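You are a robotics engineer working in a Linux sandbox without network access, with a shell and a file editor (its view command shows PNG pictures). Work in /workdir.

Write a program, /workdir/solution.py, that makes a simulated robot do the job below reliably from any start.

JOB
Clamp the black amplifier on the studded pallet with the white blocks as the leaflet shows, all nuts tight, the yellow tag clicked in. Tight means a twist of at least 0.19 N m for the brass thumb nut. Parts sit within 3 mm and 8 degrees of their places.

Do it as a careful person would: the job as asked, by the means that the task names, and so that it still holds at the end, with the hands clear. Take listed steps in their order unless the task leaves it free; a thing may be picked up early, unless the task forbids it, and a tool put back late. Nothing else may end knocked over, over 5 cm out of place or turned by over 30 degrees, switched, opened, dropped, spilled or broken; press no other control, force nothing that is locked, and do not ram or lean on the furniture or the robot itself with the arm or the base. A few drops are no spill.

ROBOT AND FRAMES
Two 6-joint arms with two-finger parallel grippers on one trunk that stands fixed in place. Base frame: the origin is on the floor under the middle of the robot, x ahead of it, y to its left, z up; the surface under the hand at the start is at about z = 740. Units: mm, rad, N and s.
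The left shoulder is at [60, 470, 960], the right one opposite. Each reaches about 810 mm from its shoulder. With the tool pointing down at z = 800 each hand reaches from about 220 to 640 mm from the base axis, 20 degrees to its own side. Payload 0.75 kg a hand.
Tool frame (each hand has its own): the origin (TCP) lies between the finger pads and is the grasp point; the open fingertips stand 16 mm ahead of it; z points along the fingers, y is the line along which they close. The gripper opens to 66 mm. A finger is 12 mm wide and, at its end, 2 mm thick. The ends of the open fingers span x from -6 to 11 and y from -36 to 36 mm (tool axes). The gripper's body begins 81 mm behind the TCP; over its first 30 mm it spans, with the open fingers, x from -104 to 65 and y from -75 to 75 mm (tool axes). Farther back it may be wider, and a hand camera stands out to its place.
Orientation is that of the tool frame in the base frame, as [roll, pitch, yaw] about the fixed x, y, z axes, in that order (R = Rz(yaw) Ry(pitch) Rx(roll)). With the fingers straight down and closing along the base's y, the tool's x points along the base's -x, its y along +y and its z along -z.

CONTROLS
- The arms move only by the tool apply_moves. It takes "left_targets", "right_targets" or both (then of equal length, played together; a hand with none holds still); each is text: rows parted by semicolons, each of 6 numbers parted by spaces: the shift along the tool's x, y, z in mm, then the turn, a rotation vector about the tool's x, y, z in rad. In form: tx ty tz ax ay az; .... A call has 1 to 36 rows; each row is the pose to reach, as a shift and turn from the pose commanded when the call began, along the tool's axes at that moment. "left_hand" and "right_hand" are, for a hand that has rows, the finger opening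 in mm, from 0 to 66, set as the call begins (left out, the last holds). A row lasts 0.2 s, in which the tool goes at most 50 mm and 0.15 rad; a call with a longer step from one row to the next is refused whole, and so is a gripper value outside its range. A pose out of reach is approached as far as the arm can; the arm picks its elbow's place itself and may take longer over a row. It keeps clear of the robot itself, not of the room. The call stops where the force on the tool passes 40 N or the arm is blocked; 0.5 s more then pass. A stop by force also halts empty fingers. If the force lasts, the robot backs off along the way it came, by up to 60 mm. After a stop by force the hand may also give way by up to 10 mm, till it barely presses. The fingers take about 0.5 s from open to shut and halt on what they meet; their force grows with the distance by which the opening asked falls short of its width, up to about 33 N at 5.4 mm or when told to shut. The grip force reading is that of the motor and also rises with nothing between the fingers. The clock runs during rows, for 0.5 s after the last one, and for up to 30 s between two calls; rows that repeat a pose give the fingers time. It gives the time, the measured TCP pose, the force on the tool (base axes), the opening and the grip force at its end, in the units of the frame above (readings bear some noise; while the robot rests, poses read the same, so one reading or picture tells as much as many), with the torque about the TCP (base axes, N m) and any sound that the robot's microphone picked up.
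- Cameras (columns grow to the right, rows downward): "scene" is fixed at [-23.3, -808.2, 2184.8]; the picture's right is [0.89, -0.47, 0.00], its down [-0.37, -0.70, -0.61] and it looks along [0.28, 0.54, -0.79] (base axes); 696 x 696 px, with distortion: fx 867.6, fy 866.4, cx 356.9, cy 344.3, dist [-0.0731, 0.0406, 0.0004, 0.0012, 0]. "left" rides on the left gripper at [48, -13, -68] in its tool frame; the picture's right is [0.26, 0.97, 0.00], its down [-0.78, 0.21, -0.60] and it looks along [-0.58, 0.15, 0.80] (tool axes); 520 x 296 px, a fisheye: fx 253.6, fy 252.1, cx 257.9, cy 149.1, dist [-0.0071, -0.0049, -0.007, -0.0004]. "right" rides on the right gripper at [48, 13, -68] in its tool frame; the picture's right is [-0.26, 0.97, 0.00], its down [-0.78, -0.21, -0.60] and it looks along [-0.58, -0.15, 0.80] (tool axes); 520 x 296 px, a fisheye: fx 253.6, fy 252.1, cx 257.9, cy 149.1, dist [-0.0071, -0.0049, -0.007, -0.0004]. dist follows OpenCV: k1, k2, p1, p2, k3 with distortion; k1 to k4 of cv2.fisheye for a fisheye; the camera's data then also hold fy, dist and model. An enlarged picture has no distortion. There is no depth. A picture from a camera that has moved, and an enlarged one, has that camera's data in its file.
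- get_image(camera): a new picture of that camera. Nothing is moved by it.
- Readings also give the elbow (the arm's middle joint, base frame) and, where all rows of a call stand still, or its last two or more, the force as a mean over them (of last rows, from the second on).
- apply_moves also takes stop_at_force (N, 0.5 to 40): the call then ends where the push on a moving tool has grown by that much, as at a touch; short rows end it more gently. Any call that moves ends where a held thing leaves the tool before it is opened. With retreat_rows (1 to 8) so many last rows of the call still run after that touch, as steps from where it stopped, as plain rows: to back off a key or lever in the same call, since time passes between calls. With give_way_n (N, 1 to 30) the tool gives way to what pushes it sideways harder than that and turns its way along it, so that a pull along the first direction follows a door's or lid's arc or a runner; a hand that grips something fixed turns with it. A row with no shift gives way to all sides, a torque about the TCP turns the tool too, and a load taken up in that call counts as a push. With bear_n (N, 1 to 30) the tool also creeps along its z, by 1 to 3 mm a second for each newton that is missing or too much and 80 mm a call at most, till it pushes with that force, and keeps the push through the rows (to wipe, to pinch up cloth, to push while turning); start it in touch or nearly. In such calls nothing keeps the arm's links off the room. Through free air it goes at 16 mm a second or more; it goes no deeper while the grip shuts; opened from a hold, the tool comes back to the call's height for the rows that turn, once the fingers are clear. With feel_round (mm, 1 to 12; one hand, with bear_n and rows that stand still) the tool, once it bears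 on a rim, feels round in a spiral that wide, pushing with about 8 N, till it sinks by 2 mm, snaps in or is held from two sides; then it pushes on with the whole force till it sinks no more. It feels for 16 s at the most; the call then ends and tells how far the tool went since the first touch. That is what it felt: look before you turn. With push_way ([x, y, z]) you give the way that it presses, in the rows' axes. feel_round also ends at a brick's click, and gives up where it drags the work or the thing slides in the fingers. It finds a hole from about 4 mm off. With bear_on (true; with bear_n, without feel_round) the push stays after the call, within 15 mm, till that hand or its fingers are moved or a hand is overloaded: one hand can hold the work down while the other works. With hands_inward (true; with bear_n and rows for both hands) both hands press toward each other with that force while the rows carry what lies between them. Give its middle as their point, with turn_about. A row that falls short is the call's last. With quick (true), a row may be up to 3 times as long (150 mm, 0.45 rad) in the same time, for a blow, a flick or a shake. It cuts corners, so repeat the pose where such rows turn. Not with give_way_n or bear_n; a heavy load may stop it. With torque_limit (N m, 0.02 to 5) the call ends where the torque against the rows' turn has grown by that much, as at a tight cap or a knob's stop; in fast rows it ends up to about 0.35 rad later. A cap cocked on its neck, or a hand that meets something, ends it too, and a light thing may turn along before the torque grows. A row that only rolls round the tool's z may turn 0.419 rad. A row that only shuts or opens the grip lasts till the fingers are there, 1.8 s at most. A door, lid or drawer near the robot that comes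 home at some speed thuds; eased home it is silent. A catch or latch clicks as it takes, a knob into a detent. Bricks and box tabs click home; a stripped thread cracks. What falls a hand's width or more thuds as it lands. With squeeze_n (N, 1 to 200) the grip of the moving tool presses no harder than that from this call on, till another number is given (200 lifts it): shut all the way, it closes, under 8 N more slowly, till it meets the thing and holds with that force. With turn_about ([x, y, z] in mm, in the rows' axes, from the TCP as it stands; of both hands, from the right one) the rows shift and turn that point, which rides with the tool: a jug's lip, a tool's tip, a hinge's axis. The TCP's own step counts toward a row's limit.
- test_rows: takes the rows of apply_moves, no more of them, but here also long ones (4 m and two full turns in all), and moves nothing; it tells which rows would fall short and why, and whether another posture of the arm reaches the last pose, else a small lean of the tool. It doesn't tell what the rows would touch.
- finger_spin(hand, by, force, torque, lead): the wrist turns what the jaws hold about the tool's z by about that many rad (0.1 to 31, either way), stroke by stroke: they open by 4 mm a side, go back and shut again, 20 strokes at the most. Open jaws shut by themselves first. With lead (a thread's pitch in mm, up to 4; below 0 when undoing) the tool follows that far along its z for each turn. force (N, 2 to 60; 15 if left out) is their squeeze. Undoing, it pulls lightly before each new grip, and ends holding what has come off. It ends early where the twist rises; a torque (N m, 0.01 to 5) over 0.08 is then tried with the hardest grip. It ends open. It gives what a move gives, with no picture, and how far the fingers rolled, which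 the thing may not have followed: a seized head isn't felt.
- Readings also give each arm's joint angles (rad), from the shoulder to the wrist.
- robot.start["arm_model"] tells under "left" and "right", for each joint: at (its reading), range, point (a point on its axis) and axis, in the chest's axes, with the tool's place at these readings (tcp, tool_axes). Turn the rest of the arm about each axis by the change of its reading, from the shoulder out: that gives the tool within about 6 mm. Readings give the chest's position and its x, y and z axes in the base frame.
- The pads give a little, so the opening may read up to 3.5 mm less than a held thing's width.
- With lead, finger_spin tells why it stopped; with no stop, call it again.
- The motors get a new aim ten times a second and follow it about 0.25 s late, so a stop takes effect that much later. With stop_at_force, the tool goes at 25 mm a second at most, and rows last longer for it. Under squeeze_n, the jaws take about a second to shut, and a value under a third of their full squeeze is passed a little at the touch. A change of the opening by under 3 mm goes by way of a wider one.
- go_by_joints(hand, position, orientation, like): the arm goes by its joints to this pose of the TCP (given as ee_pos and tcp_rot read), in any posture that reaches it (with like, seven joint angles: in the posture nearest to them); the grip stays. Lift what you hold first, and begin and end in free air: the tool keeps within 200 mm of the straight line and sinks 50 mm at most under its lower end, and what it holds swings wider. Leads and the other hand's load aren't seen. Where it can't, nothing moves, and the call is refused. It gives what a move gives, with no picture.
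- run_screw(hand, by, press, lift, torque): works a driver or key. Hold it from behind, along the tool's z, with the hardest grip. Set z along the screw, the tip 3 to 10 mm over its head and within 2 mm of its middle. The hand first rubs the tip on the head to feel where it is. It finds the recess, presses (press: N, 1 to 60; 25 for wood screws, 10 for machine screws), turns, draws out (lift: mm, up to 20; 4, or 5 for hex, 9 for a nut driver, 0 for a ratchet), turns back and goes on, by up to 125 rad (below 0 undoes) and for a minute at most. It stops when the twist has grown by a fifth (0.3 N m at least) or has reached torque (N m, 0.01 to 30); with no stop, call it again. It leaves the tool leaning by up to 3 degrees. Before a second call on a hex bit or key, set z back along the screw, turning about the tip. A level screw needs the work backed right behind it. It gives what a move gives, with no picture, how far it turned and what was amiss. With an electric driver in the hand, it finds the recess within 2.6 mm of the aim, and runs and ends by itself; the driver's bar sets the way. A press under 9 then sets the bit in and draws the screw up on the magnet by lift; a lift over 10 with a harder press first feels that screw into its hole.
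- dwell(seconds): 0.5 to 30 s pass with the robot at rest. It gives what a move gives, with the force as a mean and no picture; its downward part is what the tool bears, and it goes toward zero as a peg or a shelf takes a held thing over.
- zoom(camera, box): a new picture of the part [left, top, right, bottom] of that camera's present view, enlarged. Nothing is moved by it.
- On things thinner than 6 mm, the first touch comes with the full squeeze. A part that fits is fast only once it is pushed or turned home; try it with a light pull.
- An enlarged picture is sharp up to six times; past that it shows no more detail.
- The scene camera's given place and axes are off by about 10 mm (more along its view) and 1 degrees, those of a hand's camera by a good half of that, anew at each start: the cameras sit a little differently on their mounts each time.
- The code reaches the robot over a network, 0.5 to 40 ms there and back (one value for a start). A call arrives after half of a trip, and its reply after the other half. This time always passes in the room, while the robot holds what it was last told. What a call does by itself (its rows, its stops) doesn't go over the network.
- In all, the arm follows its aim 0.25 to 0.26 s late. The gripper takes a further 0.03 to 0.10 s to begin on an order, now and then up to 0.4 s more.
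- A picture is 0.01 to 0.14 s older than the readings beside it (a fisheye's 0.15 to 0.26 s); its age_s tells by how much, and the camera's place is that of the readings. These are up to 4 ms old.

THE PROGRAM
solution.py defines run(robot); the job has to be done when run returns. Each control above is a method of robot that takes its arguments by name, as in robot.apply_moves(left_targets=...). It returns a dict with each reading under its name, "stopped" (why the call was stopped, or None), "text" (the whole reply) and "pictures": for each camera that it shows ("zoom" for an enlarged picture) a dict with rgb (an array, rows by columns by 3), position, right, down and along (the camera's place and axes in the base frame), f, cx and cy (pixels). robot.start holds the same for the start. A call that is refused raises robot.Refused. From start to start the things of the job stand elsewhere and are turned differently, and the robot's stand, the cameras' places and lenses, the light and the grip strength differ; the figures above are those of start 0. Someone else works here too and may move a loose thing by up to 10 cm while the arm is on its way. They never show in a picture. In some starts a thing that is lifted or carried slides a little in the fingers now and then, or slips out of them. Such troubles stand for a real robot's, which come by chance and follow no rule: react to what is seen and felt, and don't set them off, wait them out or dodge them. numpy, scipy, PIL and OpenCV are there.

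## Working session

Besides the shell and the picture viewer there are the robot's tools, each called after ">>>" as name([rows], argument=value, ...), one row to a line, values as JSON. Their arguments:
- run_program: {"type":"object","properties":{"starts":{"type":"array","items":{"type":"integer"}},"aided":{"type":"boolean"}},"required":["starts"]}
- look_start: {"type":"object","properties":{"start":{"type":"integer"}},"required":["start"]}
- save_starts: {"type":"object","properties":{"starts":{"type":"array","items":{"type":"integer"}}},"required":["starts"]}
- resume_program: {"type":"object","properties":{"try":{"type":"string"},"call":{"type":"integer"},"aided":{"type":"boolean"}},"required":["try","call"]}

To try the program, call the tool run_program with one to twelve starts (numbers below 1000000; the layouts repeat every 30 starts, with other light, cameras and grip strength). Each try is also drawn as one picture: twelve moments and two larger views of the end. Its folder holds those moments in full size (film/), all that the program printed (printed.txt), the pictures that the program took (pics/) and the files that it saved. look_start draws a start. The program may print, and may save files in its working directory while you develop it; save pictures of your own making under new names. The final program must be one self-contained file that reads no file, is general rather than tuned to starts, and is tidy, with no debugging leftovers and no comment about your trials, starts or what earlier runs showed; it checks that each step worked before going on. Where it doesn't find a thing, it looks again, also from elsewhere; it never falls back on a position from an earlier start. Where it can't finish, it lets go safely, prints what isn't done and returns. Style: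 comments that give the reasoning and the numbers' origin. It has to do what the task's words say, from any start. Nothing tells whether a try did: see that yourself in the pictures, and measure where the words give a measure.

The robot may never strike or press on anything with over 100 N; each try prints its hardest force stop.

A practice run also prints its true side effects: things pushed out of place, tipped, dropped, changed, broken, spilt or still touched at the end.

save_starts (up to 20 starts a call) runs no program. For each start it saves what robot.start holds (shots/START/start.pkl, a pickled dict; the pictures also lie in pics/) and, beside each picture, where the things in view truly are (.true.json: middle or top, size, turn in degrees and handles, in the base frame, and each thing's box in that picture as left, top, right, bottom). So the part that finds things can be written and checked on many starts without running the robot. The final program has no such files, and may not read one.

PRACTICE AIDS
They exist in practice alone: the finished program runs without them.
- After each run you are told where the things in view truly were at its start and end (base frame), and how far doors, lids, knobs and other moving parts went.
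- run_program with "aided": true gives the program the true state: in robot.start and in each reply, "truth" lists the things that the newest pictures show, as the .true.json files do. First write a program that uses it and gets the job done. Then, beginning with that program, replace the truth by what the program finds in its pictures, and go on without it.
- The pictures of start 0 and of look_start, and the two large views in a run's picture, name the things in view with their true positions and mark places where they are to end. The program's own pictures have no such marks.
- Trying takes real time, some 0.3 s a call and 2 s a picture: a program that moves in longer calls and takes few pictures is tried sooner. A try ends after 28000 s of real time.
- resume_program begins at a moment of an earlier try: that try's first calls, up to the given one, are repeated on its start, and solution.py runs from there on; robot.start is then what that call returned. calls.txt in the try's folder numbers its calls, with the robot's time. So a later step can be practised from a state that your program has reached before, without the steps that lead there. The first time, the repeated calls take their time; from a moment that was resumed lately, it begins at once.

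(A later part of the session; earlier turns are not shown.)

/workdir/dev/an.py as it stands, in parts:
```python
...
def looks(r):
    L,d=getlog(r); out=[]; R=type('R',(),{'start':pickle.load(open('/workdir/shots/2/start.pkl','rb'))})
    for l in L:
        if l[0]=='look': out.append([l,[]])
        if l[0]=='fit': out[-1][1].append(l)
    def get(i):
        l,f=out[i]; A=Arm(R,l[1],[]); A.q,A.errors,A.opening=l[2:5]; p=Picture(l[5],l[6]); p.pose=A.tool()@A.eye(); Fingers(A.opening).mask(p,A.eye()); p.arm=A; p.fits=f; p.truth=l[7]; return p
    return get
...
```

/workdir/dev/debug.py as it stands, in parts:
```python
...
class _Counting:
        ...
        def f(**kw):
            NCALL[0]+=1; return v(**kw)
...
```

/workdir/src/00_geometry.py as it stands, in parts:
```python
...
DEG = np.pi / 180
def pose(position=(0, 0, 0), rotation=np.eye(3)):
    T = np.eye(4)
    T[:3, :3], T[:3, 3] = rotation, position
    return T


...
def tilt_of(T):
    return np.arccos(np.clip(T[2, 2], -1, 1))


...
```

```bash
cd /workdir; cat src/60_finding.py
```

```text
# ---------------------------------------------------------------------------
# Finding things by their colour on the green table, then by their edges.
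# ---------------------------------------------------------------------------

CELL, CORNER, CELLS = 3.0, np.array([130.0, -600.0]), (260, 400)    # a grid over all that the arms reach
GRID = CORNER + CELL * np.moveaxis(np.indices(CELLS), 0, -1)


def from_above(picture, image, height):
    """An image of the picture's size on the grid, as if all it shows lay at this height."""
    points = apply(inv(picture.pose), np.dstack([GRID, np.full(CELLS, height)]))
    pixels = picture.project(points).astype(np.float32)
    pixels[~picture.shows(pixels) | (points[..., 2] < 0)] = -9
    return cv2.remap(image, pixels, None, cv2.INTER_NEAREST)


def table_colour(picture):
    """The table's colour for this camera: that of the least red third of the grey and green in front."""
    ahead = (abs(GRID[..., 0] - 450) < 200) & (abs(GRID[..., 1]) < 350)
    found = from_above(picture, picture.rgb, TABLE)[ahead] + 4.0
    found = found[(found[:, 1] > 45) & (abs(found[:, 2] / found[:, 1] - 1) < 0.3)]
    red = found[:, 0] / found[:, 1]
    return np.median(found[red <= np.percentile(red, 10) + 0.06], axis=0)


def colours(picture):
    """Each pixel's class, or 0 where the room isn't seen. Beside the table, white has
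    1.36 times as much red for its green, a rest twice the blue, and brass under half."""
    r, g, b = ((cv2.GaussianBlur(picture.rgb.astype(np.float32), (0, 0), 0.7) + 4) / picture.green).transpose(2, 0, 1)
    # The exposure changes from picture to picture, so lightness is taken beside the table in this one.
    table = g[(r < 1.17 * g) & (b < 1.2 * g) & (g > 0.5) & (picture.open > 0)]
    light = g / (np.clip(np.median(table), 0.85, 1.5) if len(table) > 0.05 * g.size else 1)
    classes = np.select([(b > 1.4 * g) & (b > 0.35), (b < 0.68 * g) & (r > 1.15 * g), light < 0.38, r < 1.17 * g,
                         light < 0.55, light > 1.05], [BLUE, GOLD, BLACK, GREEN, BLACK, WHITE], GREY)
    return classes.astype(np.uint8) * picture.open


def best_matches(image, inside, around, yaws, allowed):
    """For each yaw the best (score, x, y, yaw) of a box on the grid: the image is to be
    high in the box inside and low in the rest of the box around (x0, x1, y0, y1)."""
    reach = int(norm(np.abs(around).reshape(2, 2).max(1)) / CELL)
    offsets = CELL * (np.moveaxis(np.indices((2 * reach + 1,) * 2), 0, -1) - reach)
    found = []
    for yaw in yaws:
        x, y = np.moveaxis(offsets @ rot_z(yaw)[:2, :2], -1, 0)
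        core, whole = ((x > x0) & (x < x1) & (y > y0) & (y < y1) for x0, x1, y0, y1 in (inside, around))
        rim = whole & ~core
        score = cv2.filter2D(image, -1, core / core.sum() - rim / rim.sum(), borderType=cv2.BORDER_CONSTANT)
        best = np.where(allowed, score, -9).argmax()
        found.append((score.flat[best], *GRID.reshape(-1, 2)[best], yaw))
    return sorted(found, reverse=True)


def find_pallet(picture):
    """The pallet's fit, or None: a white square on green, then the quarter turn that suits its marks."""
    classes = from_above(picture, colours(picture), TABLE + PLATE)
    image = (classes == WHITE) - 1.0 * (classes == GREEN)
    allowed = (abs(GRID[..., 0] - 450) < 220) & (abs(GRID[..., 1]) < 300)
    _, x, y, yaw = best_matches(image, (-135, 135) * 2, (-170, 170) * 2, np.arange(0, 90, 5) * DEG, allowed)[0]
    expected = inv(picture.pose) @ flat(x, y, TABLE + PLATE, yaw)
    for doubt in (spread((12, 12, 20), (3, 3, 4)), spread((8, 8, 10), (2, 2, 2))):
        fits = [locate(picture, PALLET, expected @ turn, doubt) for turn in TURNS[::6]]
        best = max(fits, key=lambda fit: fit.share)
        expected = best.T
    return best if best.good and best.matched > 80 else None


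def map_furniture(room, pictures):
    """The table's edges and the leaflet's foot, from where the pictures show green."""
    maps = np.array([from_above(picture, colours(picture), room.table) for picture in pictures])
    green = (maps == GREEN).sum(0) > 0.4 * (maps > 0).sum(0)
    _, labels, sizes, _ = cv2.connectedComponentsWithStats(green.astype(np.uint8))
    table = labels == 1 + sizes[1:, cv2.CC_STAT_AREA].argmax()
    x, y = GRID[table.sum(1) > 50, 0, 0], GRID[0, table.sum(0) > 50, 1]
    room.set_table(x.min(), y.min(), y.max())
    image = ((maps == WHITE).any(0) & ~green) - 1.0 * green
    image[PALLET.distance(apply(inv(room.pallet), np.dstack([GRID, np.full(CELLS, room.table + 5)]))) < 10] = -1
    allowed = (abs(GRID[..., 0] - 700) < 150) & (abs(GRID[..., 1]) < 300)
    _, x, y, yaw = best_matches(image, (0, 40, -212, 212), (-30, 40, -250, 250), np.arange(-20, 21) * DEG, allowed)[0]
    room.set_leaflet(flat(x, y, room.table, yaw))


def silhouette(picture, points, T):
    """The convex outline in the picture of points that are given in the frame T."""
    seen = apply(inv(picture.pose) @ T, points)
    seen[:, 2] = np.maximum(seen[:, 2], 5)
    return cv2.convexHull(picture.project(seen).astype(np.float32))


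def painted(picture, outline, margin=0):
    mask = cv2.fillConvexPoly(np.zeros_like(picture.open), np.rint(outline).astype(np.int32), 1)
    return cv2.dilate(mask, np.ones((2 * margin + 1,) * 2, np.uint8)) > 0


def middle_of(outline):
    m = cv2.moments(outline)
    return np.array([m["m10"], m["m01"]]) / max(m["m00"], 1e-6)


def at_height(picture, pixels, height):
    rays = picture.rays(pixels) @ picture.pose[:3, :3].T
    return picture.pose[:3, 3] + rays * ((height - picture.pose[2, 3]) / np.minimum(rays[..., 2:], -0.05))


def colour_mask(room, picture, classes, kind, margin):
    """Where the picture has the kind's colour and no known thing is the reason."""
    def cover(points, T):
        return painted(picture, silhouette(picture, points, T), margin)

    mask = classes == kind.colour
    if kind in (BLOCK, AMPLIFIER):
        pallet = cover(PALLET.samples[:, :3], room.pallet)
        plate, mask = mask & pallet, mask & ~pallet
        if kind is BLOCK and kind in room.missing() and plate.sum() > 300:
            # A block has 6 % more blue for its red than the pallet, in the shade too.
            r, _, b = (cv2.GaussianBlur(picture.rgb.astype(np.float32), (0, 0), 1) + 4).transpose(2, 0, 1)
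            mask |= (pallet & np.isin(classes, (WHITE, GREY)) & (b / r > 1.04 * np.median((b / r)[plate]))
                     & ~cover(1.3 * TAG.points * (1, 1, 0.3), room.pallet @ TAG.places[0]))        # not the ring
    for part in room.parts:
        # Most things have some black and white on them, and the amplifier a brown patch.
        if part.kind is AMPLIFIER and part.place is not None and kind in room.missing():
            mask &= ~cover(LABEL, part.T)
        elif kind.colour in (WHITE, BLACK, part.kind.colour) or part.kind is AMPLIFIER:
            mask &= ~cover(part.kind.points, part.T)
    return cv2.morphologyEx(mask.astype(np.uint8), cv2.MORPH_OPEN, np.ones((margin // 3 + 1,) * 2, np.uint8))


Patch = collections.namedtuple("Patch", "kind outline place is_whole")


def strange_patches(room, picture):
    """The patches on the table that no known thing explains."""
    classes, found = colours(picture), []
    margin = int(1 + 3 * picture.focal[0] / (picture.pose[2, 3] - room.table))      # about 3 mm, in pixels
    blind = cv2.dilate(1 - picture.open, np.ones((5, 5), np.uint8), borderValue=1) > 0
    for kind in (AMPLIFIER, REST, NUT, BLOCK):
        _, labels, sizes, _ = cv2.connectedComponentsWithStats(colour_mask(room, picture, classes, kind, margin))
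        for label in np.nonzero(sizes[1:, cv2.CC_STAT_AREA] > 25)[0] + 1:
            patch = labels == label
            outline = cv2.convexHull(np.argwhere(patch)[:, ::-1].astype(np.float32))
            ground = at_height(picture, outline[:, 0], room.table + 10)
            size = cv2.contourArea(ground[:, :2].astype(np.float32)) / kind.radius ** 2
            is_label = (kind is BLOCK and not room.fitted(AMPLIFIER)
                        and (classes[painted(picture, outline, margin) & ~patch] == BLACK).mean() > 0.25)
            if 0.4 < size < 9 and room.on_table(ground.mean(0)) and not is_label:
                # For its green, the tag has at most 0.3 of the table's blue, and brass at least 0.4.
                _, g, b = ((picture.rgb[patch] + 4.0) / picture.green).T
                found.append(Patch(TAG if kind is NUT and np.percentile(b / g, 25) < 0.35 else kind, outline,
                                   ground.mean(0), size > 0.7 and not blind[patch].any()))
    return found


def fit_in_room(picture, shape, T, covariance, hidden_by=()):
    """locate() with poses in the base frame."""
    back = inv(picture.pose)
    fit = locate(picture, shape, back @ T, covariance, [(other, back @ place) for other, place in hidden_by])
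    log("fit", [k.name for k in STEPS if k.shape is shape], fit.T, fit.matched, fit.visible, back @ T)
    fit.T = picture.pose @ fit.T
    return fit


def lying_doubt(T, mm, degrees):
    """Covariance for a part that lies level, but may be off sideways and turned by so much."""
    return carried(pose(rotation=T[:3, :3].T), spread((mm, mm, 1.5), (0.5, 0.5, degrees)))


def overlap(picture, patch, T):
    """How well a part at T and the patch cover each other, from 0 to 1."""
    own = silhouette(picture, patch.kind.points, T)
    common = cv2.intersectConvexConvex(own, patch.outline)[0]
    return common / (cv2.contourArea(patch.outline) + cv2.contourArea(own) - common)


def patch_fits(room, picture, patch):
    """Fits to the edges from those poses, in each stance, whose outlines suit the patch best."""
    kind, fits, suits = patch.kind, [], functools.partial(overlap, picture, patch)
    for height in (60, 25, 12):                             # on the amplifier, the pallet or the table
        seen = at_height(picture, middle_of(patch.outline), room.table + height)
        if room.ground(seen) > seen[2] - 16:
            break
    for stance in kind.stances:
        poses = [shifted(turn @ stance, (*seen[:2], room.ground(seen)))
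                 for turn in (TURNS[:1] if kind.is_round and abs(stance[2, 2]) > 0.99 else TURNS)]
        for _ in range(2):
            poses = [shifted(T, seen - at_height(picture, middle_of(silhouette(picture, kind.points, T)), seen[2]))
                     for T in poses]
        # A face in the shade isn't in the patch, which puts its middle off by some mm.
        fits += [fit_in_room(picture, kind.shape, T, lying_doubt(T, mm, 6), room.things())
                 for T in sorted(poses, key=suits)[-6:] if suits(T) > 0.35
                 for mm in ((2, 5) if stance[2, 2] > 0.99 else (3,))]
    return sorted(fits, key=lambda fit: fit.merit)


def halves(patch):
    """A patch cut across its length, in case it shows two parts that touch."""
    points = patch.outline[:, 0]
    points = np.concatenate(np.linspace(points, np.roll(points, 1, axis=0), 8))
    along = (points - middle_of(patch.outline)) @ np.linalg.svd(points - points.mean(0))[2][0]
    return [patch._replace(outline=cv2.convexHull(points[side * along > 0].astype(np.float32))) for side in (1, -1)]


def identify(room, picture, patch):
    """The part that a patch shows, or None."""
    kind = patch.kind
    for place in room.free_places(kind):                    # it may have fallen into its place
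        seat = room.pallet @ place
        if overlap(picture, patch, seat) > 0.4:
            fit = fit_in_room(picture, kind.shape, seat, spread((1, 1, 2), (1, 1, 3)), room.things())
            if fit.sure and sits(kind, seat, fit.T):
                return Part(kind, seat, place)
    fits = patch_fits(room, picture, patch)
    if not (fits and fits[-1].sure) and kind in room.missing():         # it may touch or lean on something
        others = [fit for half in halves(patch) for fit in patch_fits(room, picture, half)[-2:]]
        others += [fit_in_room(picture, kind.shape, fit.T, spread(4, 12), room.things()) for fit in fits[-4:] + others]
        fits = sorted(fits + [fit for fit in others if fit.sure], key=lambda fit: fit.merit)
    return Part(kind, room.laid(kind, fits[-1].T)) if fits and fits[-1].good else None


def refit(room, picture, part):
    """A known part's fit near where it was; if that leaves doubt, it is also fitted as if it were new."""
    fits = []
    for mm, degrees in ((2, 3), (5, 8)):
        fits.append(fit_in_room(picture, part.kind.shape, part.T, lying_doubt(part.T, mm, degrees), room.things(part)))
        if fits[-1].share > 0.85 or fits[-1].visible < 26:
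            return fits[-1]
    room.drop(part)
    for patch in strange_patches(room, picture):
        if patch.kind is part.kind and patch.is_whole and norm(patch.place - part.middle()) < part.kind.radius:
            fits += [fit for fit in patch_fits(room, picture, patch) if fit.sure and fit.share > fits[0].share + 0.08]
    room.add(part)
    return max(fits, key=lambda fit: fit.merit)


def sits(kind, seat, T):
    """Whether a part that is seen at T is on its seat, as far as a picture can tell."""
    off = inv(seat) @ T
    return (norm(off[:2, 3]) < 3 and off[2, 3] < 3 and tilt_of(off) < 8 * DEG
            and (kind.is_round or abs(yaw_of(off)) < 8 * DEG))


def forget_missing(room, picture):
    """Strike out the loose parts whose places are in plain view and lack their colour."""
    classes, eye = colours(picture), picture.pose[:3, 3]
    for part in room.loose():
        outline = silhouette(picture, part.kind.points, part.T)
        if (picture.shows(outline).all() and norm(part.middle() - eye) < 600
                and not any(shape.hides(apply(inv(T), [part.middle()]), apply(inv(T), eye))[0]
                            for shape, T in room.things(part))
                and np.isin(classes[painted(picture, outline)],
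                            (part.kind.colour, GREY if part.kind is BLOCK else -1)).mean() < 0.12):
            log("forget", part.kind.name, part.T)
            room.lose(part)
```

```bash
cd /workdir/dev; python an2.py 030_start160 | cut -c1-330 | sed -n '1,14p;28,60p'; python an2.py 030_start181 | cut -c1-330
```

```text
030_start160 
#0 t=231 c96 p47 
#1 t=261 c109 p49 rest l [354, 302]>[383, 159] ln0  
  !! test drop blue rest [374. 203. 802.] <lost blue rest [375. 201. 803.]>
#2 t=285 c122 p51 
#3 t=289 c125 p53 rest l [372, 204]>[383, 159] ln0   <load 0.87 [0, 0, 0, 0, -1, 0]> entry=1.3(0.1,-1.0) home=-1.2(-0.3,-0.4) FIT[-0.2, -0.6, -1.8]0d 0.94
#4 t=325 c146 p57 rest l [628, 147]>[311, -134] ln30 wait  <load 0.93 [1, 3, 0, 0, -1, -3]>
#5 t=362 c166 p61 rest r [317, -133]>[390, 23] ln0   <load 0.89 [1, -1, 0, 0, -1, 0]> entry=2.4(-0.8,0.5) home=0.9(-1.0,-0.1) FIT[-0.1, 0.1, -0.6]1d 1.00
#6 t=412 c189 p65 amplifier l [582, 332]>[386, 91] ln0   <load 0.98 [1, 0, 0, -1, 0, 0]> entry=6.0(0.2,-0.2) home=6.0(-0.5,0.7) {[0.9, 0.0, -5.1]} felt home=0.2(-1.1,0.2) FIT[0.5, 0.2, -0.6]0d 0.87
#7 t=460 c215 p69 block r [333, -220]>[344, 48] ln8  
  !! test drop white block [ 329. -225.  813.] <lost white block [ 330. -224.  814.]>
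#8 t=485 c228 p71 
#9 t=490 c231 p73 block r [312, -209]>[344, 48] ln8   <load 1.0 [-1, 0, 1, -2, 0, 0]> entry=33.0(-1.1,-2.2) pressed=32.3(-0.7,-1.7) {[-1.3, -5.0, -31.1]} felt=1.3(0.2,2.7) home=0.7(0.5,1.0) FIT[-0.1, 0.2, 0.1]1d 0.95
#10 t=544 c257 p77 block r [493, -252]>[297, -118] ln0 wait  <load 1.0 [0, 1, 0, 1, 0, 0]>
#23 t=1243 c607 p133 nut r [640, -117]>[333, 134] ln30   <load 0.84 [0, -1, 1, 0, 2, 0]> entry=8.2(-0.1,-0.5) pressed=2.4(2.7,4.9) home=1.0(1.7,0.4) FIT[-0.4, -0.2, 0.4]1d 0.82
#24 t=1286 c630 p137  <nut 0.87 [0.2, -0.4, -0.6]> s23.7 <nut 0.89 [0.1, -0.4, -0.6]> s22.8 <nut 0.88 [0.2, -0.3, -0.7]> s22.0 <nut 0.91 [0.2, -0.3, -0.5]> s21.2 <nut 0.88 [0.2, -0.4, -0.5]> s20.4 <nut 0.86 [0.2, -0.3, -0.6]> s19.5 <nut 0.9 [0.2, -0.4, -0.5]> s18.7 <nut 0.87 [0.2, -0.4, -0.6]> s18.5!-1.0 <nut 0.83 [-0.0, 0.0, 0.
#25 t=1425 c710 p146 nut l [634, 44]>[290, -95] ln38 wait  <load 0.98 [0, -1, 0, -1, -1, 0]>
#26 t=1461 c729 p150 nut l [291, -96]>[429, 137] ln8   <load 0.84 [1, 0, -1, -1, 0, 0]> entry=2.6(-0.2,0.4) home=-1.4(-1.2,0.2) FIT[0.3, 0.3, -1.5]0d 0.85
#27 t=1494 c749 p154  <nut 0.89 [0.3, -0.3, 0.3]> s23.7 <nut 0.89 [0.1, -0.3, 0.4]> s22.8 <nut 0.89 [0.0, -0.2, 0.3]> s22.0 <nut 0.93 [0.2, -0.1, 0.4]> s21.2 <nut 0.92 [0.3, 0.0, 0.4]> s20.4 <nut 0.92 [0.2, -0.0, 0.4]> s19.5 <nut 0.93 [0.1, -0.0, 0.3]> s18.7 <nut 0.91 [0.2, -0.0, 0.3]> s18.5!-1.1 <nut 0.87 [0.1, -0.2, -0.8]> W4:
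#28 t=1626 c830 p163 nut l [247, 104]>[290, -95] ln41 wait 
  !! a thumb nut isn't where it was
#29 t=1640 c836 p164 
#30 t=1831 c903 p197 
  !! no thumb nut is found
#31 t=1990 c962 p227 
  !! no thumb nut is found
#32 t=2145 c1020 p256 
  !! no thumb nut is found
#33 t=2300 c1078 p285 
#34 t=2313 c1084 p289 nut l [244, 93]>[429, 53] ln35  
  !! a thumb nut isn't where it was
#35 t=2323 c1086 p290 
#36 t=2517 c1153 p323 
#37 t=2584 c1179 p337 nut r [239, 93]>[359, -111] ln0 wait  <load 0.84 [8, 1, -1, -1, 6, 0]>
  !! there is no room to put the thumb nut down
#38 t=2642 c1193 p340 
#39 t=2672 c1200 p340 
#40 t=2801 c1244 p362 nut l [242, 101]>[290, -95] ln20 wait 
  !! a thumb nut isn't where it was
#41 t=2822 c1254 p364 
#42 t=3014 c1321 p397 
  !! no thumb nut is found
030_start181 
#0 t=238 c98 p49 
#1 t=267 c113 p51 
#2 t=295 c128 p53 rest l [367, 231]>[349, 83] ln0  
  !! the left arm was stopped: stopped in row 20 (left hand): the held thing left the tool; the <lost blue rest [353.  83. 795.]>
#3 t=325 c142 p55 
#4 t=337 c147 p57 rest l [291, 313]>[359, -53] ln15   <load 0.86 [1, 1, -2, 0, 0, 0]> entry=4.3(-0.8,1.3) home=0.4(-1.6,0.7) FIT[0.3, 0.2, -1.5]1d 0.92
#5 t=413 c171 p61 
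  !! no way is found to move a blue rest
#6 t=445 c175 p61 
#7 t=449 c178 p63 
  !! no way is found to move a blue rest
#8 t=449 c178 p63 
#9 t=474 c181 p65 rest l [353, 93]>[349, 82] ln2  
  !! the left fingers closed to 15.5 mm instead of 8
#10 t=516 c194 p67 rest l [352, 91]>[349, 82] ln3  
  !! test drop blue rest [384.  86. 814.] <lost blue rest [384.  87. 814.]>
#11 t=536 c208 p69 
#12 t=540 c211 p71 rest l [352, 88]>[349, 82] ln6   <load 0.95 [-2, 0, 0, 0, -1, -1]> entry=2.7(-0.4,0.3) home=-2.3(0.1,0.2) FIT[0.0, -1.1, -1.9]0d 0.97
#13 t=594 c232 p75 amplifier l [494, 274]>[354, 15] ln0   <load 0.93 [1, 0, 0, 0, -1, 0]> entry=5.2(-0.1,-0.1) home=0.9(-0.2,0.1) FIT[-0.1, 0.1, -0.7]1d 0.82
#14 t=631 c255 p79 block r [359, -244]>[399, -25] ln0   <load 0.98 [0, 0, 1, 0, -1, 0]> entry=31.8(-1.6,-1.0) pressed=27.2(-0.0,1.1) home=2.3(-1.2,-0.4) pressed home=0.1(-0.5,0.4) FIT[-0.7, 0.4, -0.3]0d 1.00
#15 t=679 c279 p83 block r [561, -234]>[313, -30] ln8   <load 0.95 [1, 0, 1, -2, 0, 0]> entry=27.9(1.0,0.1) home=1.3(-0.0,-0.2) FIT[0.1, 0.4, 0.5]1d 0.98
#16 t=718 c301 p87 block r [388, -179]>[307, 54] ln8  
  !! test drop white block [322.  -6. 826.] <lost white block [322.  -6. 826.]>
#17 t=755 c320 p89 
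#18 t=759 c323 p91 block r [285, -171]>[543, 11] ln30 wait  <load 1.0 [1, 0, 0, 0, -1, 0]>
#19 t=808 c344 p95 block l [543, 10]>[394, 60] ln22   <load 0.92 [-1, 1, -1, 0, 0, 0]> entry=24.9(-0.4,-0.1) home=-0.7(-0.5,0.1) FIT[0.0, 0.6, -0.3]1d 0.97
#20 t=869 c372 p99 block r [293, 17]>[389, -201] ln6 wait  <load 1.0 [0, -1, 2, 1, 0, 0]>
#21 t=926 c396 p103 block r [391, -201]>[307, 53] ln39   <load 1.0 [-1, -1, 3, -1, 0, 0]> entry=33.3(-0.2,-2.4) pressed=34.1(0.6,-1.5) {[-0.2, -1.9, -31.5]} felt=1.3(0.7,0.4) home=1.2(0.3,-0.5) FIT[-0.7, 0.6, 0.6]1d 0.95
#22 t=971 c422 p107 nut r [506, -190]>[301, 53] ln0   <load 0.85 [0, 2, 0, 0, 1, 0]> entry=7.6(-2.3,-1.4) pressed=8.4(-2.0,-0.7) {[-2.2, -1.2, -8.0]} felt=-0.5(1.2,0.6) FIT[-0.1, -0.2, 0.9]1d 0.92
#23 t=1012 c447 p111  <nut 0.89 [0.0, -0.4, -0.7]> s23.7 <nut 0.86 [0.0, -0.5, -0.7]> s22.8 <nut 0.86 [-0.0, -0.3, -1.0]> s22.0 <nut 0.85 [0.1, -0.1, -0.9]> s21.2 <nut 0.86 [0.1, -0.2, -0.9]> s20.4 <nut 0.89 [0.2, -0.4, -0.8]> s19.5 <nut 0.86 [0.1, -0.5, -0.8]> s18.7 <nut 0.87 [0.2, -0.4, -0.7]> s18.3!-0.3 <nut 0.85 [-0.0, -0.2,
#24 t=1167 c537 p120 nut r [494, -286]>[302, -22] ln0  
  !! test drop thumb nut [ 456. -228.  837.] <lost thumb nut [ 457. -229.  837.]>
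#25 t=1198 c551 p122 
#26 t=1201 c554 p124 nut r [452, -230]>[302, -22] ln0   <load 0.73 [-1, 0, -1, 0, 1, 0]> entry=7.8(-1.7,-2.5) pressed=7.8(-1.5,-2.2) {[-2.7, -4.3, -7.6]} felt=0.3(0.8,2.2) FIT[-0.2, -0.2, 0.7]0d 0.90
#27 t=1240 c576 p128  <nut 0.89 [0.2, -0.4, -0.4]> s23.7 <nut 0.91 [0.4, -0.2, 0.0]> s22.8 <nut 0.98 [0.3, -0.4, -0.1]> s22.0 <nut 0.94 [0.3, -0.4, -0.1]> s21.2 <nut 0.91 [0.5, -0.4, -0.1]> s20.4 <nut 0.92 [0.4, -0.4, -0.1]> s19.5 <nut 0.95 [0.4, -0.4, -0.1]> s18.7 <nut 0.94 [0.3, -0.5, -0.1]> s18.5!-1.3 <nut 0.8 [-0.2, -0.0, -0
#28 t=1386 c660 p137 nut r [613, -108]>[396, 63] ln22   <load 0.9 [0, 0, 1, -1, 2, 0]> entry=7.6(-0.1,-1.9) pressed=8.6(0.3,-0.6) {[-2.4, -6.9, -7.6]} felt=-0.1(2.9,6.6) FIT[0.1, 0.1, -0.8]0d 0.89
#29 t=1425 c682 p141  <nut 0.81 [-0.1, -0.3, -0.2]> s23.7 <nut 0.87 [0.1, -0.1, -0.1]> s22.8 <nut 0.91 [0.2, -0.2, -0.1]> s22.0 <nut 0.91 [0.2, -0.2, -0.2]> s21.2 <nut 0.95 [0.1, -0.3, -0.1]> s20.4 <nut 0.9 [0.1, -0.1, -0.0]> s19.5 <nut 0.92 [0.0, -0.0, -0.1]> s18.7 <nut 0.92 [-0.2, 0.0, 0.0]> s18.3!0.0 <nut 0.9 [-0.3, -0.0, -0.
#30 t=1574 c769 p150 nut r [606, -339]>[400, -18] ln22   <load 0.75 [0, 1, 0, 1, 0, 0]> entry=7.2(0.7,-2.3) pressed=6.1(2.8,-3.8) {[2.2, -4.1, -8.5]} felt=-2.4(1.1,-0.4) FIT[-0.1, 0.0, -0.6]0d 1.00
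#31 t=1634 c798 p154  <nut 0.84 [0.3, 0.0, -0.1]> s23.7 <nut 0.82 [0.3, 0.1, -0.0]> s22.8 <nut 0.78 [0.1, -0.1, 0.2]> s22.0 <nut 0.79 [0.3, -0.0, -0.0]> s21.2 <nut 0.72 [0.2, 0.0, 0.1]> s20.4 <nut 0.85 [0.2, -0.1, -0.3]> s19.5 <nut 0.84 [0.0, -0.1, -0.0]> s18.7 <nut 0.82 [0.2, -0.0, -0.1]> s18.5!-0.9 <nut 0.89 [-0.2, 0.0, -0.4]>
#32 t=1776 c884 p163 tag l [612, 86]>[272, -96] ln22  
  !! test drop yellow tag [448.   6. 837.] <lost yellow tag [448.   6. 837.]>
#33 t=1810 c900 p165 
#34 t=1835 c908 p169 tag l [453, 24]>[532, 8] ln23 wait 
  !! a yellow tag isn't where it was
#35 t=1868 c912 p170 
#36 t=1886 c918 p174 tag l [467, 17]>[272, -96] ln8  
  !! a yellow tag isn't where it was
#37 t=1902 c920 p175 
#38 t=1918 c926 p179 tag l [467, 17]>[272, -96] ln6  
  !! a yellow tag isn't where it was
#39 t=1935 c928 p180 
#40 t=1950 c934 p184 tag l [466, 17]>[272, -96] ln6  
  !! a yellow tag isn't where it was
#41 t=1960 c936 p185 
#42 t=1976 c942 p189 tag l [466, 17]>[272, -96] ln7  
  !! a yellow tag isn't where it was
#43 t=1993 c944 p190 
#44 t=2007 c950 p194 tag l [466, 17]>[272, -96] ln6  
  !! a yellow tag isn't where it was
#45 t=2025 c952 p195 
#46 t=2039 c958 p199 tag l [466, 17]>[272, -96] ln6  
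  !! a yellow tag isn't where it was
```

```bash
cd /workdir/dev; python an2.py 030_start170 | cut -c1-300 | tail -22 | head -10; ls ../runs/030_start170/film; cat an.py | tail -30
```

```text
#9 t=595 c274 p91 block r [487, -312]>[414, -235] ln0 wait  route(-3) <load 0.97 [1, -1, 0, 0, 0, 0]>
#10 t=638 c295 p95 block r [414, -235]>[341, 23] ln8   {heard: thud, thud}
  !! test drop white block [343. -12. 825.] <lost white block [343. -11. 825.]>
#11 t=664 c310 p97 
#12 t=881 c398 p139 block r [599, -210]>[474, -295] ln8 wait  <load 0.91 [0, 0, 1, -1, 1, 0]>
#13 t=920 c419 p143 block r [474, -296]>[341, 23] ln8   route(-9) <load 1.0 [0, 0, 1, -1, 0, 0]> entry=27.9(0.3,-0.7) home=12.2(-0.9,-1.2) cam=1.4(-0.6,-0.9) FIT[0.0, 0.6, 0.3]1d 0.96
#14 t=972 c443 p147 
  !! no white block is found
#15 t=1179 c525 p187 
  !! no white block is found
00_0s.png
01_49s.png
02_106s.png
03_238s.png
04_391s.png
05_618s.png
06_854s.png
07_1054s.png
08_1300s.png
09_1781s.png
10_2197s.png
11_2606s.png
        elif k=='fitted': line+=f"\n     fitted {st6(l[2])} {l[3]:.2f}"
        elif k=='stroke': line+=f"\n     stroke h={l[1]:.1f} {l[2]} M={l[3]} q={l[4]:.2f} w={l[5]} {str(l[6] or '')[:30]}"
        elif k=='wrench': line+=f" ({l[1]},{l[2]*1000:.0f},{l[3]:.3f})"
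        elif k=='forget': line+=f" FORGET {l[1]}"
        elif k=='trouble': line+=f"\n  !! {l[1]}"
        elif k=='note': line+=" <"+" ".join(str(x) for x in l[1:])+">"
        elif k=='play':
            t=[x for x in l[5]['text'].split('\n') if not x.startswith(('left_','right_','chest','clock')) and 'joints allow' not in x]
            if t and not (l[4].keys()&{'torque_limit'}): line+=' {'+' | '.join(t)[:200]+'}'
    print(line)
SHP={k.name:k.shape for k in STEPS}; SHP['amplifier']=AMPLIFIER.shape
def looks(r):
    L,d=getlog(r); out=[]; R=type('R',(),{'start':pickle.load(open('/workdir/shots/2/start.pkl','rb'))})
    for l in L:
        if l[0]=='look': out.append([l,[]])
        if l[0]=='fit': out[-1][1].append(l)
    def get(i):
        l,f=out[i]; A=Arm(R,l[1],[]); A.q,A.errors,A.opening=l[2:5]; p=Picture(l[5],l[6]); p.pose=A.tool()@A.eye(); Fingers(A.opening).mask(p,A.eye()); p.arm=A; p.fits=f; p.truth=l[7]; return p
    return get
def over(p,scale=1.5,all=False):
    best={}
    for i,f in enumerate(p.fits):
        k=(f[1] or ['pal'])[0]; key=i if all else (k,*(f[5][:3,3]//25))
        if key not in best or f[3]/max(f[4],1)>best[key][0]: best[key]=(f[3]/max(f[4],1),SHP.get(k,PALLET),f[2])
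    return draw(p,[b[1:] for b in best.values()],scale)
if __name__=='__main__':
    a=sys.argv
    if a[1]=='pic':
        g=looks(a[2]); grid([over(g(int(i)),1.5 if g(int(i)).lens else .85) for i in a[3:]],2 if len(a)<8 else 3)
    else: report(a[1],*[int(x) for x in a[2:]])
```

```bash
cd /workdir/dev; python an.py pic 030_start181 166 168 169 173 174 179; cp a.png b.png; python an.py pic 030_start160 163 165 288 289 337 339; python - <<'EOF'
import sys; sys.path.insert(0,'.')
from an import *
for r,ii in (('030_start181',(166,168,169,173,174,179)),('030_start160',(163,165,288,289,337,339))):
    g=looks(r)
    for i in ii:
        p=g(i); k='tag' if '181' in r else 'nut'
        print(i,[(t['centre'],t['tilt']) for t in p.truth or [] if k in t['name'] and t['centre'][2]<775], sorted([(round(f[3]/max(f[4],1),2),int(f[4]),(p.pose@f[2])[:3,3].round().tolist(),round(tilt_of(p.pose@f[2])/DEG)) for f in p.fits if f[1] and k in f[1][0]])[-2:])
EOF
```

```text
166 [([457.0, 22.0, 758.0], 40)] [(0.66, 62, [457.0, 20.0, 765.0], 166), (0.66, 62, [457.0, 20.0, 765.0], 166)]
168 [([457.0, 22.0, 758.0], 40)] [(0.8, 64, [452.0, 24.0, 760.0], 116), (0.81, 70, [453.0, 24.0, 758.0], 104)]
169 [([457.0, 22.0, 758.0], 40)] [(0.48, 71, [454.0, 24.0, 759.0], 104), (0.59, 71, [454.0, 22.0, 759.0], 104)]
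173 [([457.0, 22.0, 758.0], 40)] [(0.78, 83, [463.0, 24.0, 767.0], 150), (0.83, 115, [467.0, 17.0, 746.0], 23)]
174 [([457.0, 22.0, 758.0], 40)] [(0.41, 74, [450.0, 30.0, 765.0], 90), (0.63, 62, [456.0, 26.0, 767.0], 180)]
179 [([457.0, 22.0, 758.0], 40)] [(0.51, 73, [452.0, 28.0, 764.0], 90), (0.71, 63, [458.0, 25.0, 767.0], 180)]
163 [([249.0, 95.0, 757.0], 116)] [(0.57, 116, [243.0, 99.0, 757.0], 73), (0.58, 116, [243.0, 99.0, 757.0], 73)]
165 [([249.0, 95.0, 757.0], 116)] [(0.46, 90, [250.0, 88.0, 752.0], 0), (0.63, 112, [244.0, 100.0, 754.0], 58)]
288 [([249.0, 95.0, 757.0], 116)] [(0.79, 121, [245.0, 93.0, 757.0], 65), (0.8, 121, [244.0, 93.0, 758.0], 65)]
289 [([249.0, 95.0, 757.0], 116)] [(0.62, 113, [244.0, 95.0, 757.0], 65), (0.62, 115, [244.0, 96.0, 757.0], 73)]
337 [([249.0, 95.0, 757.0], 116)] [(0.65, 52, [241.0, 94.0, 756.0], 120), (0.7, 53, [241.0, 95.0, 756.0], 120)]
339 [] [(0.81, 85, [358.0, -114.0, 780.0], 70), (0.84, 64, [358.0, -114.0, 780.0], 67)]
```

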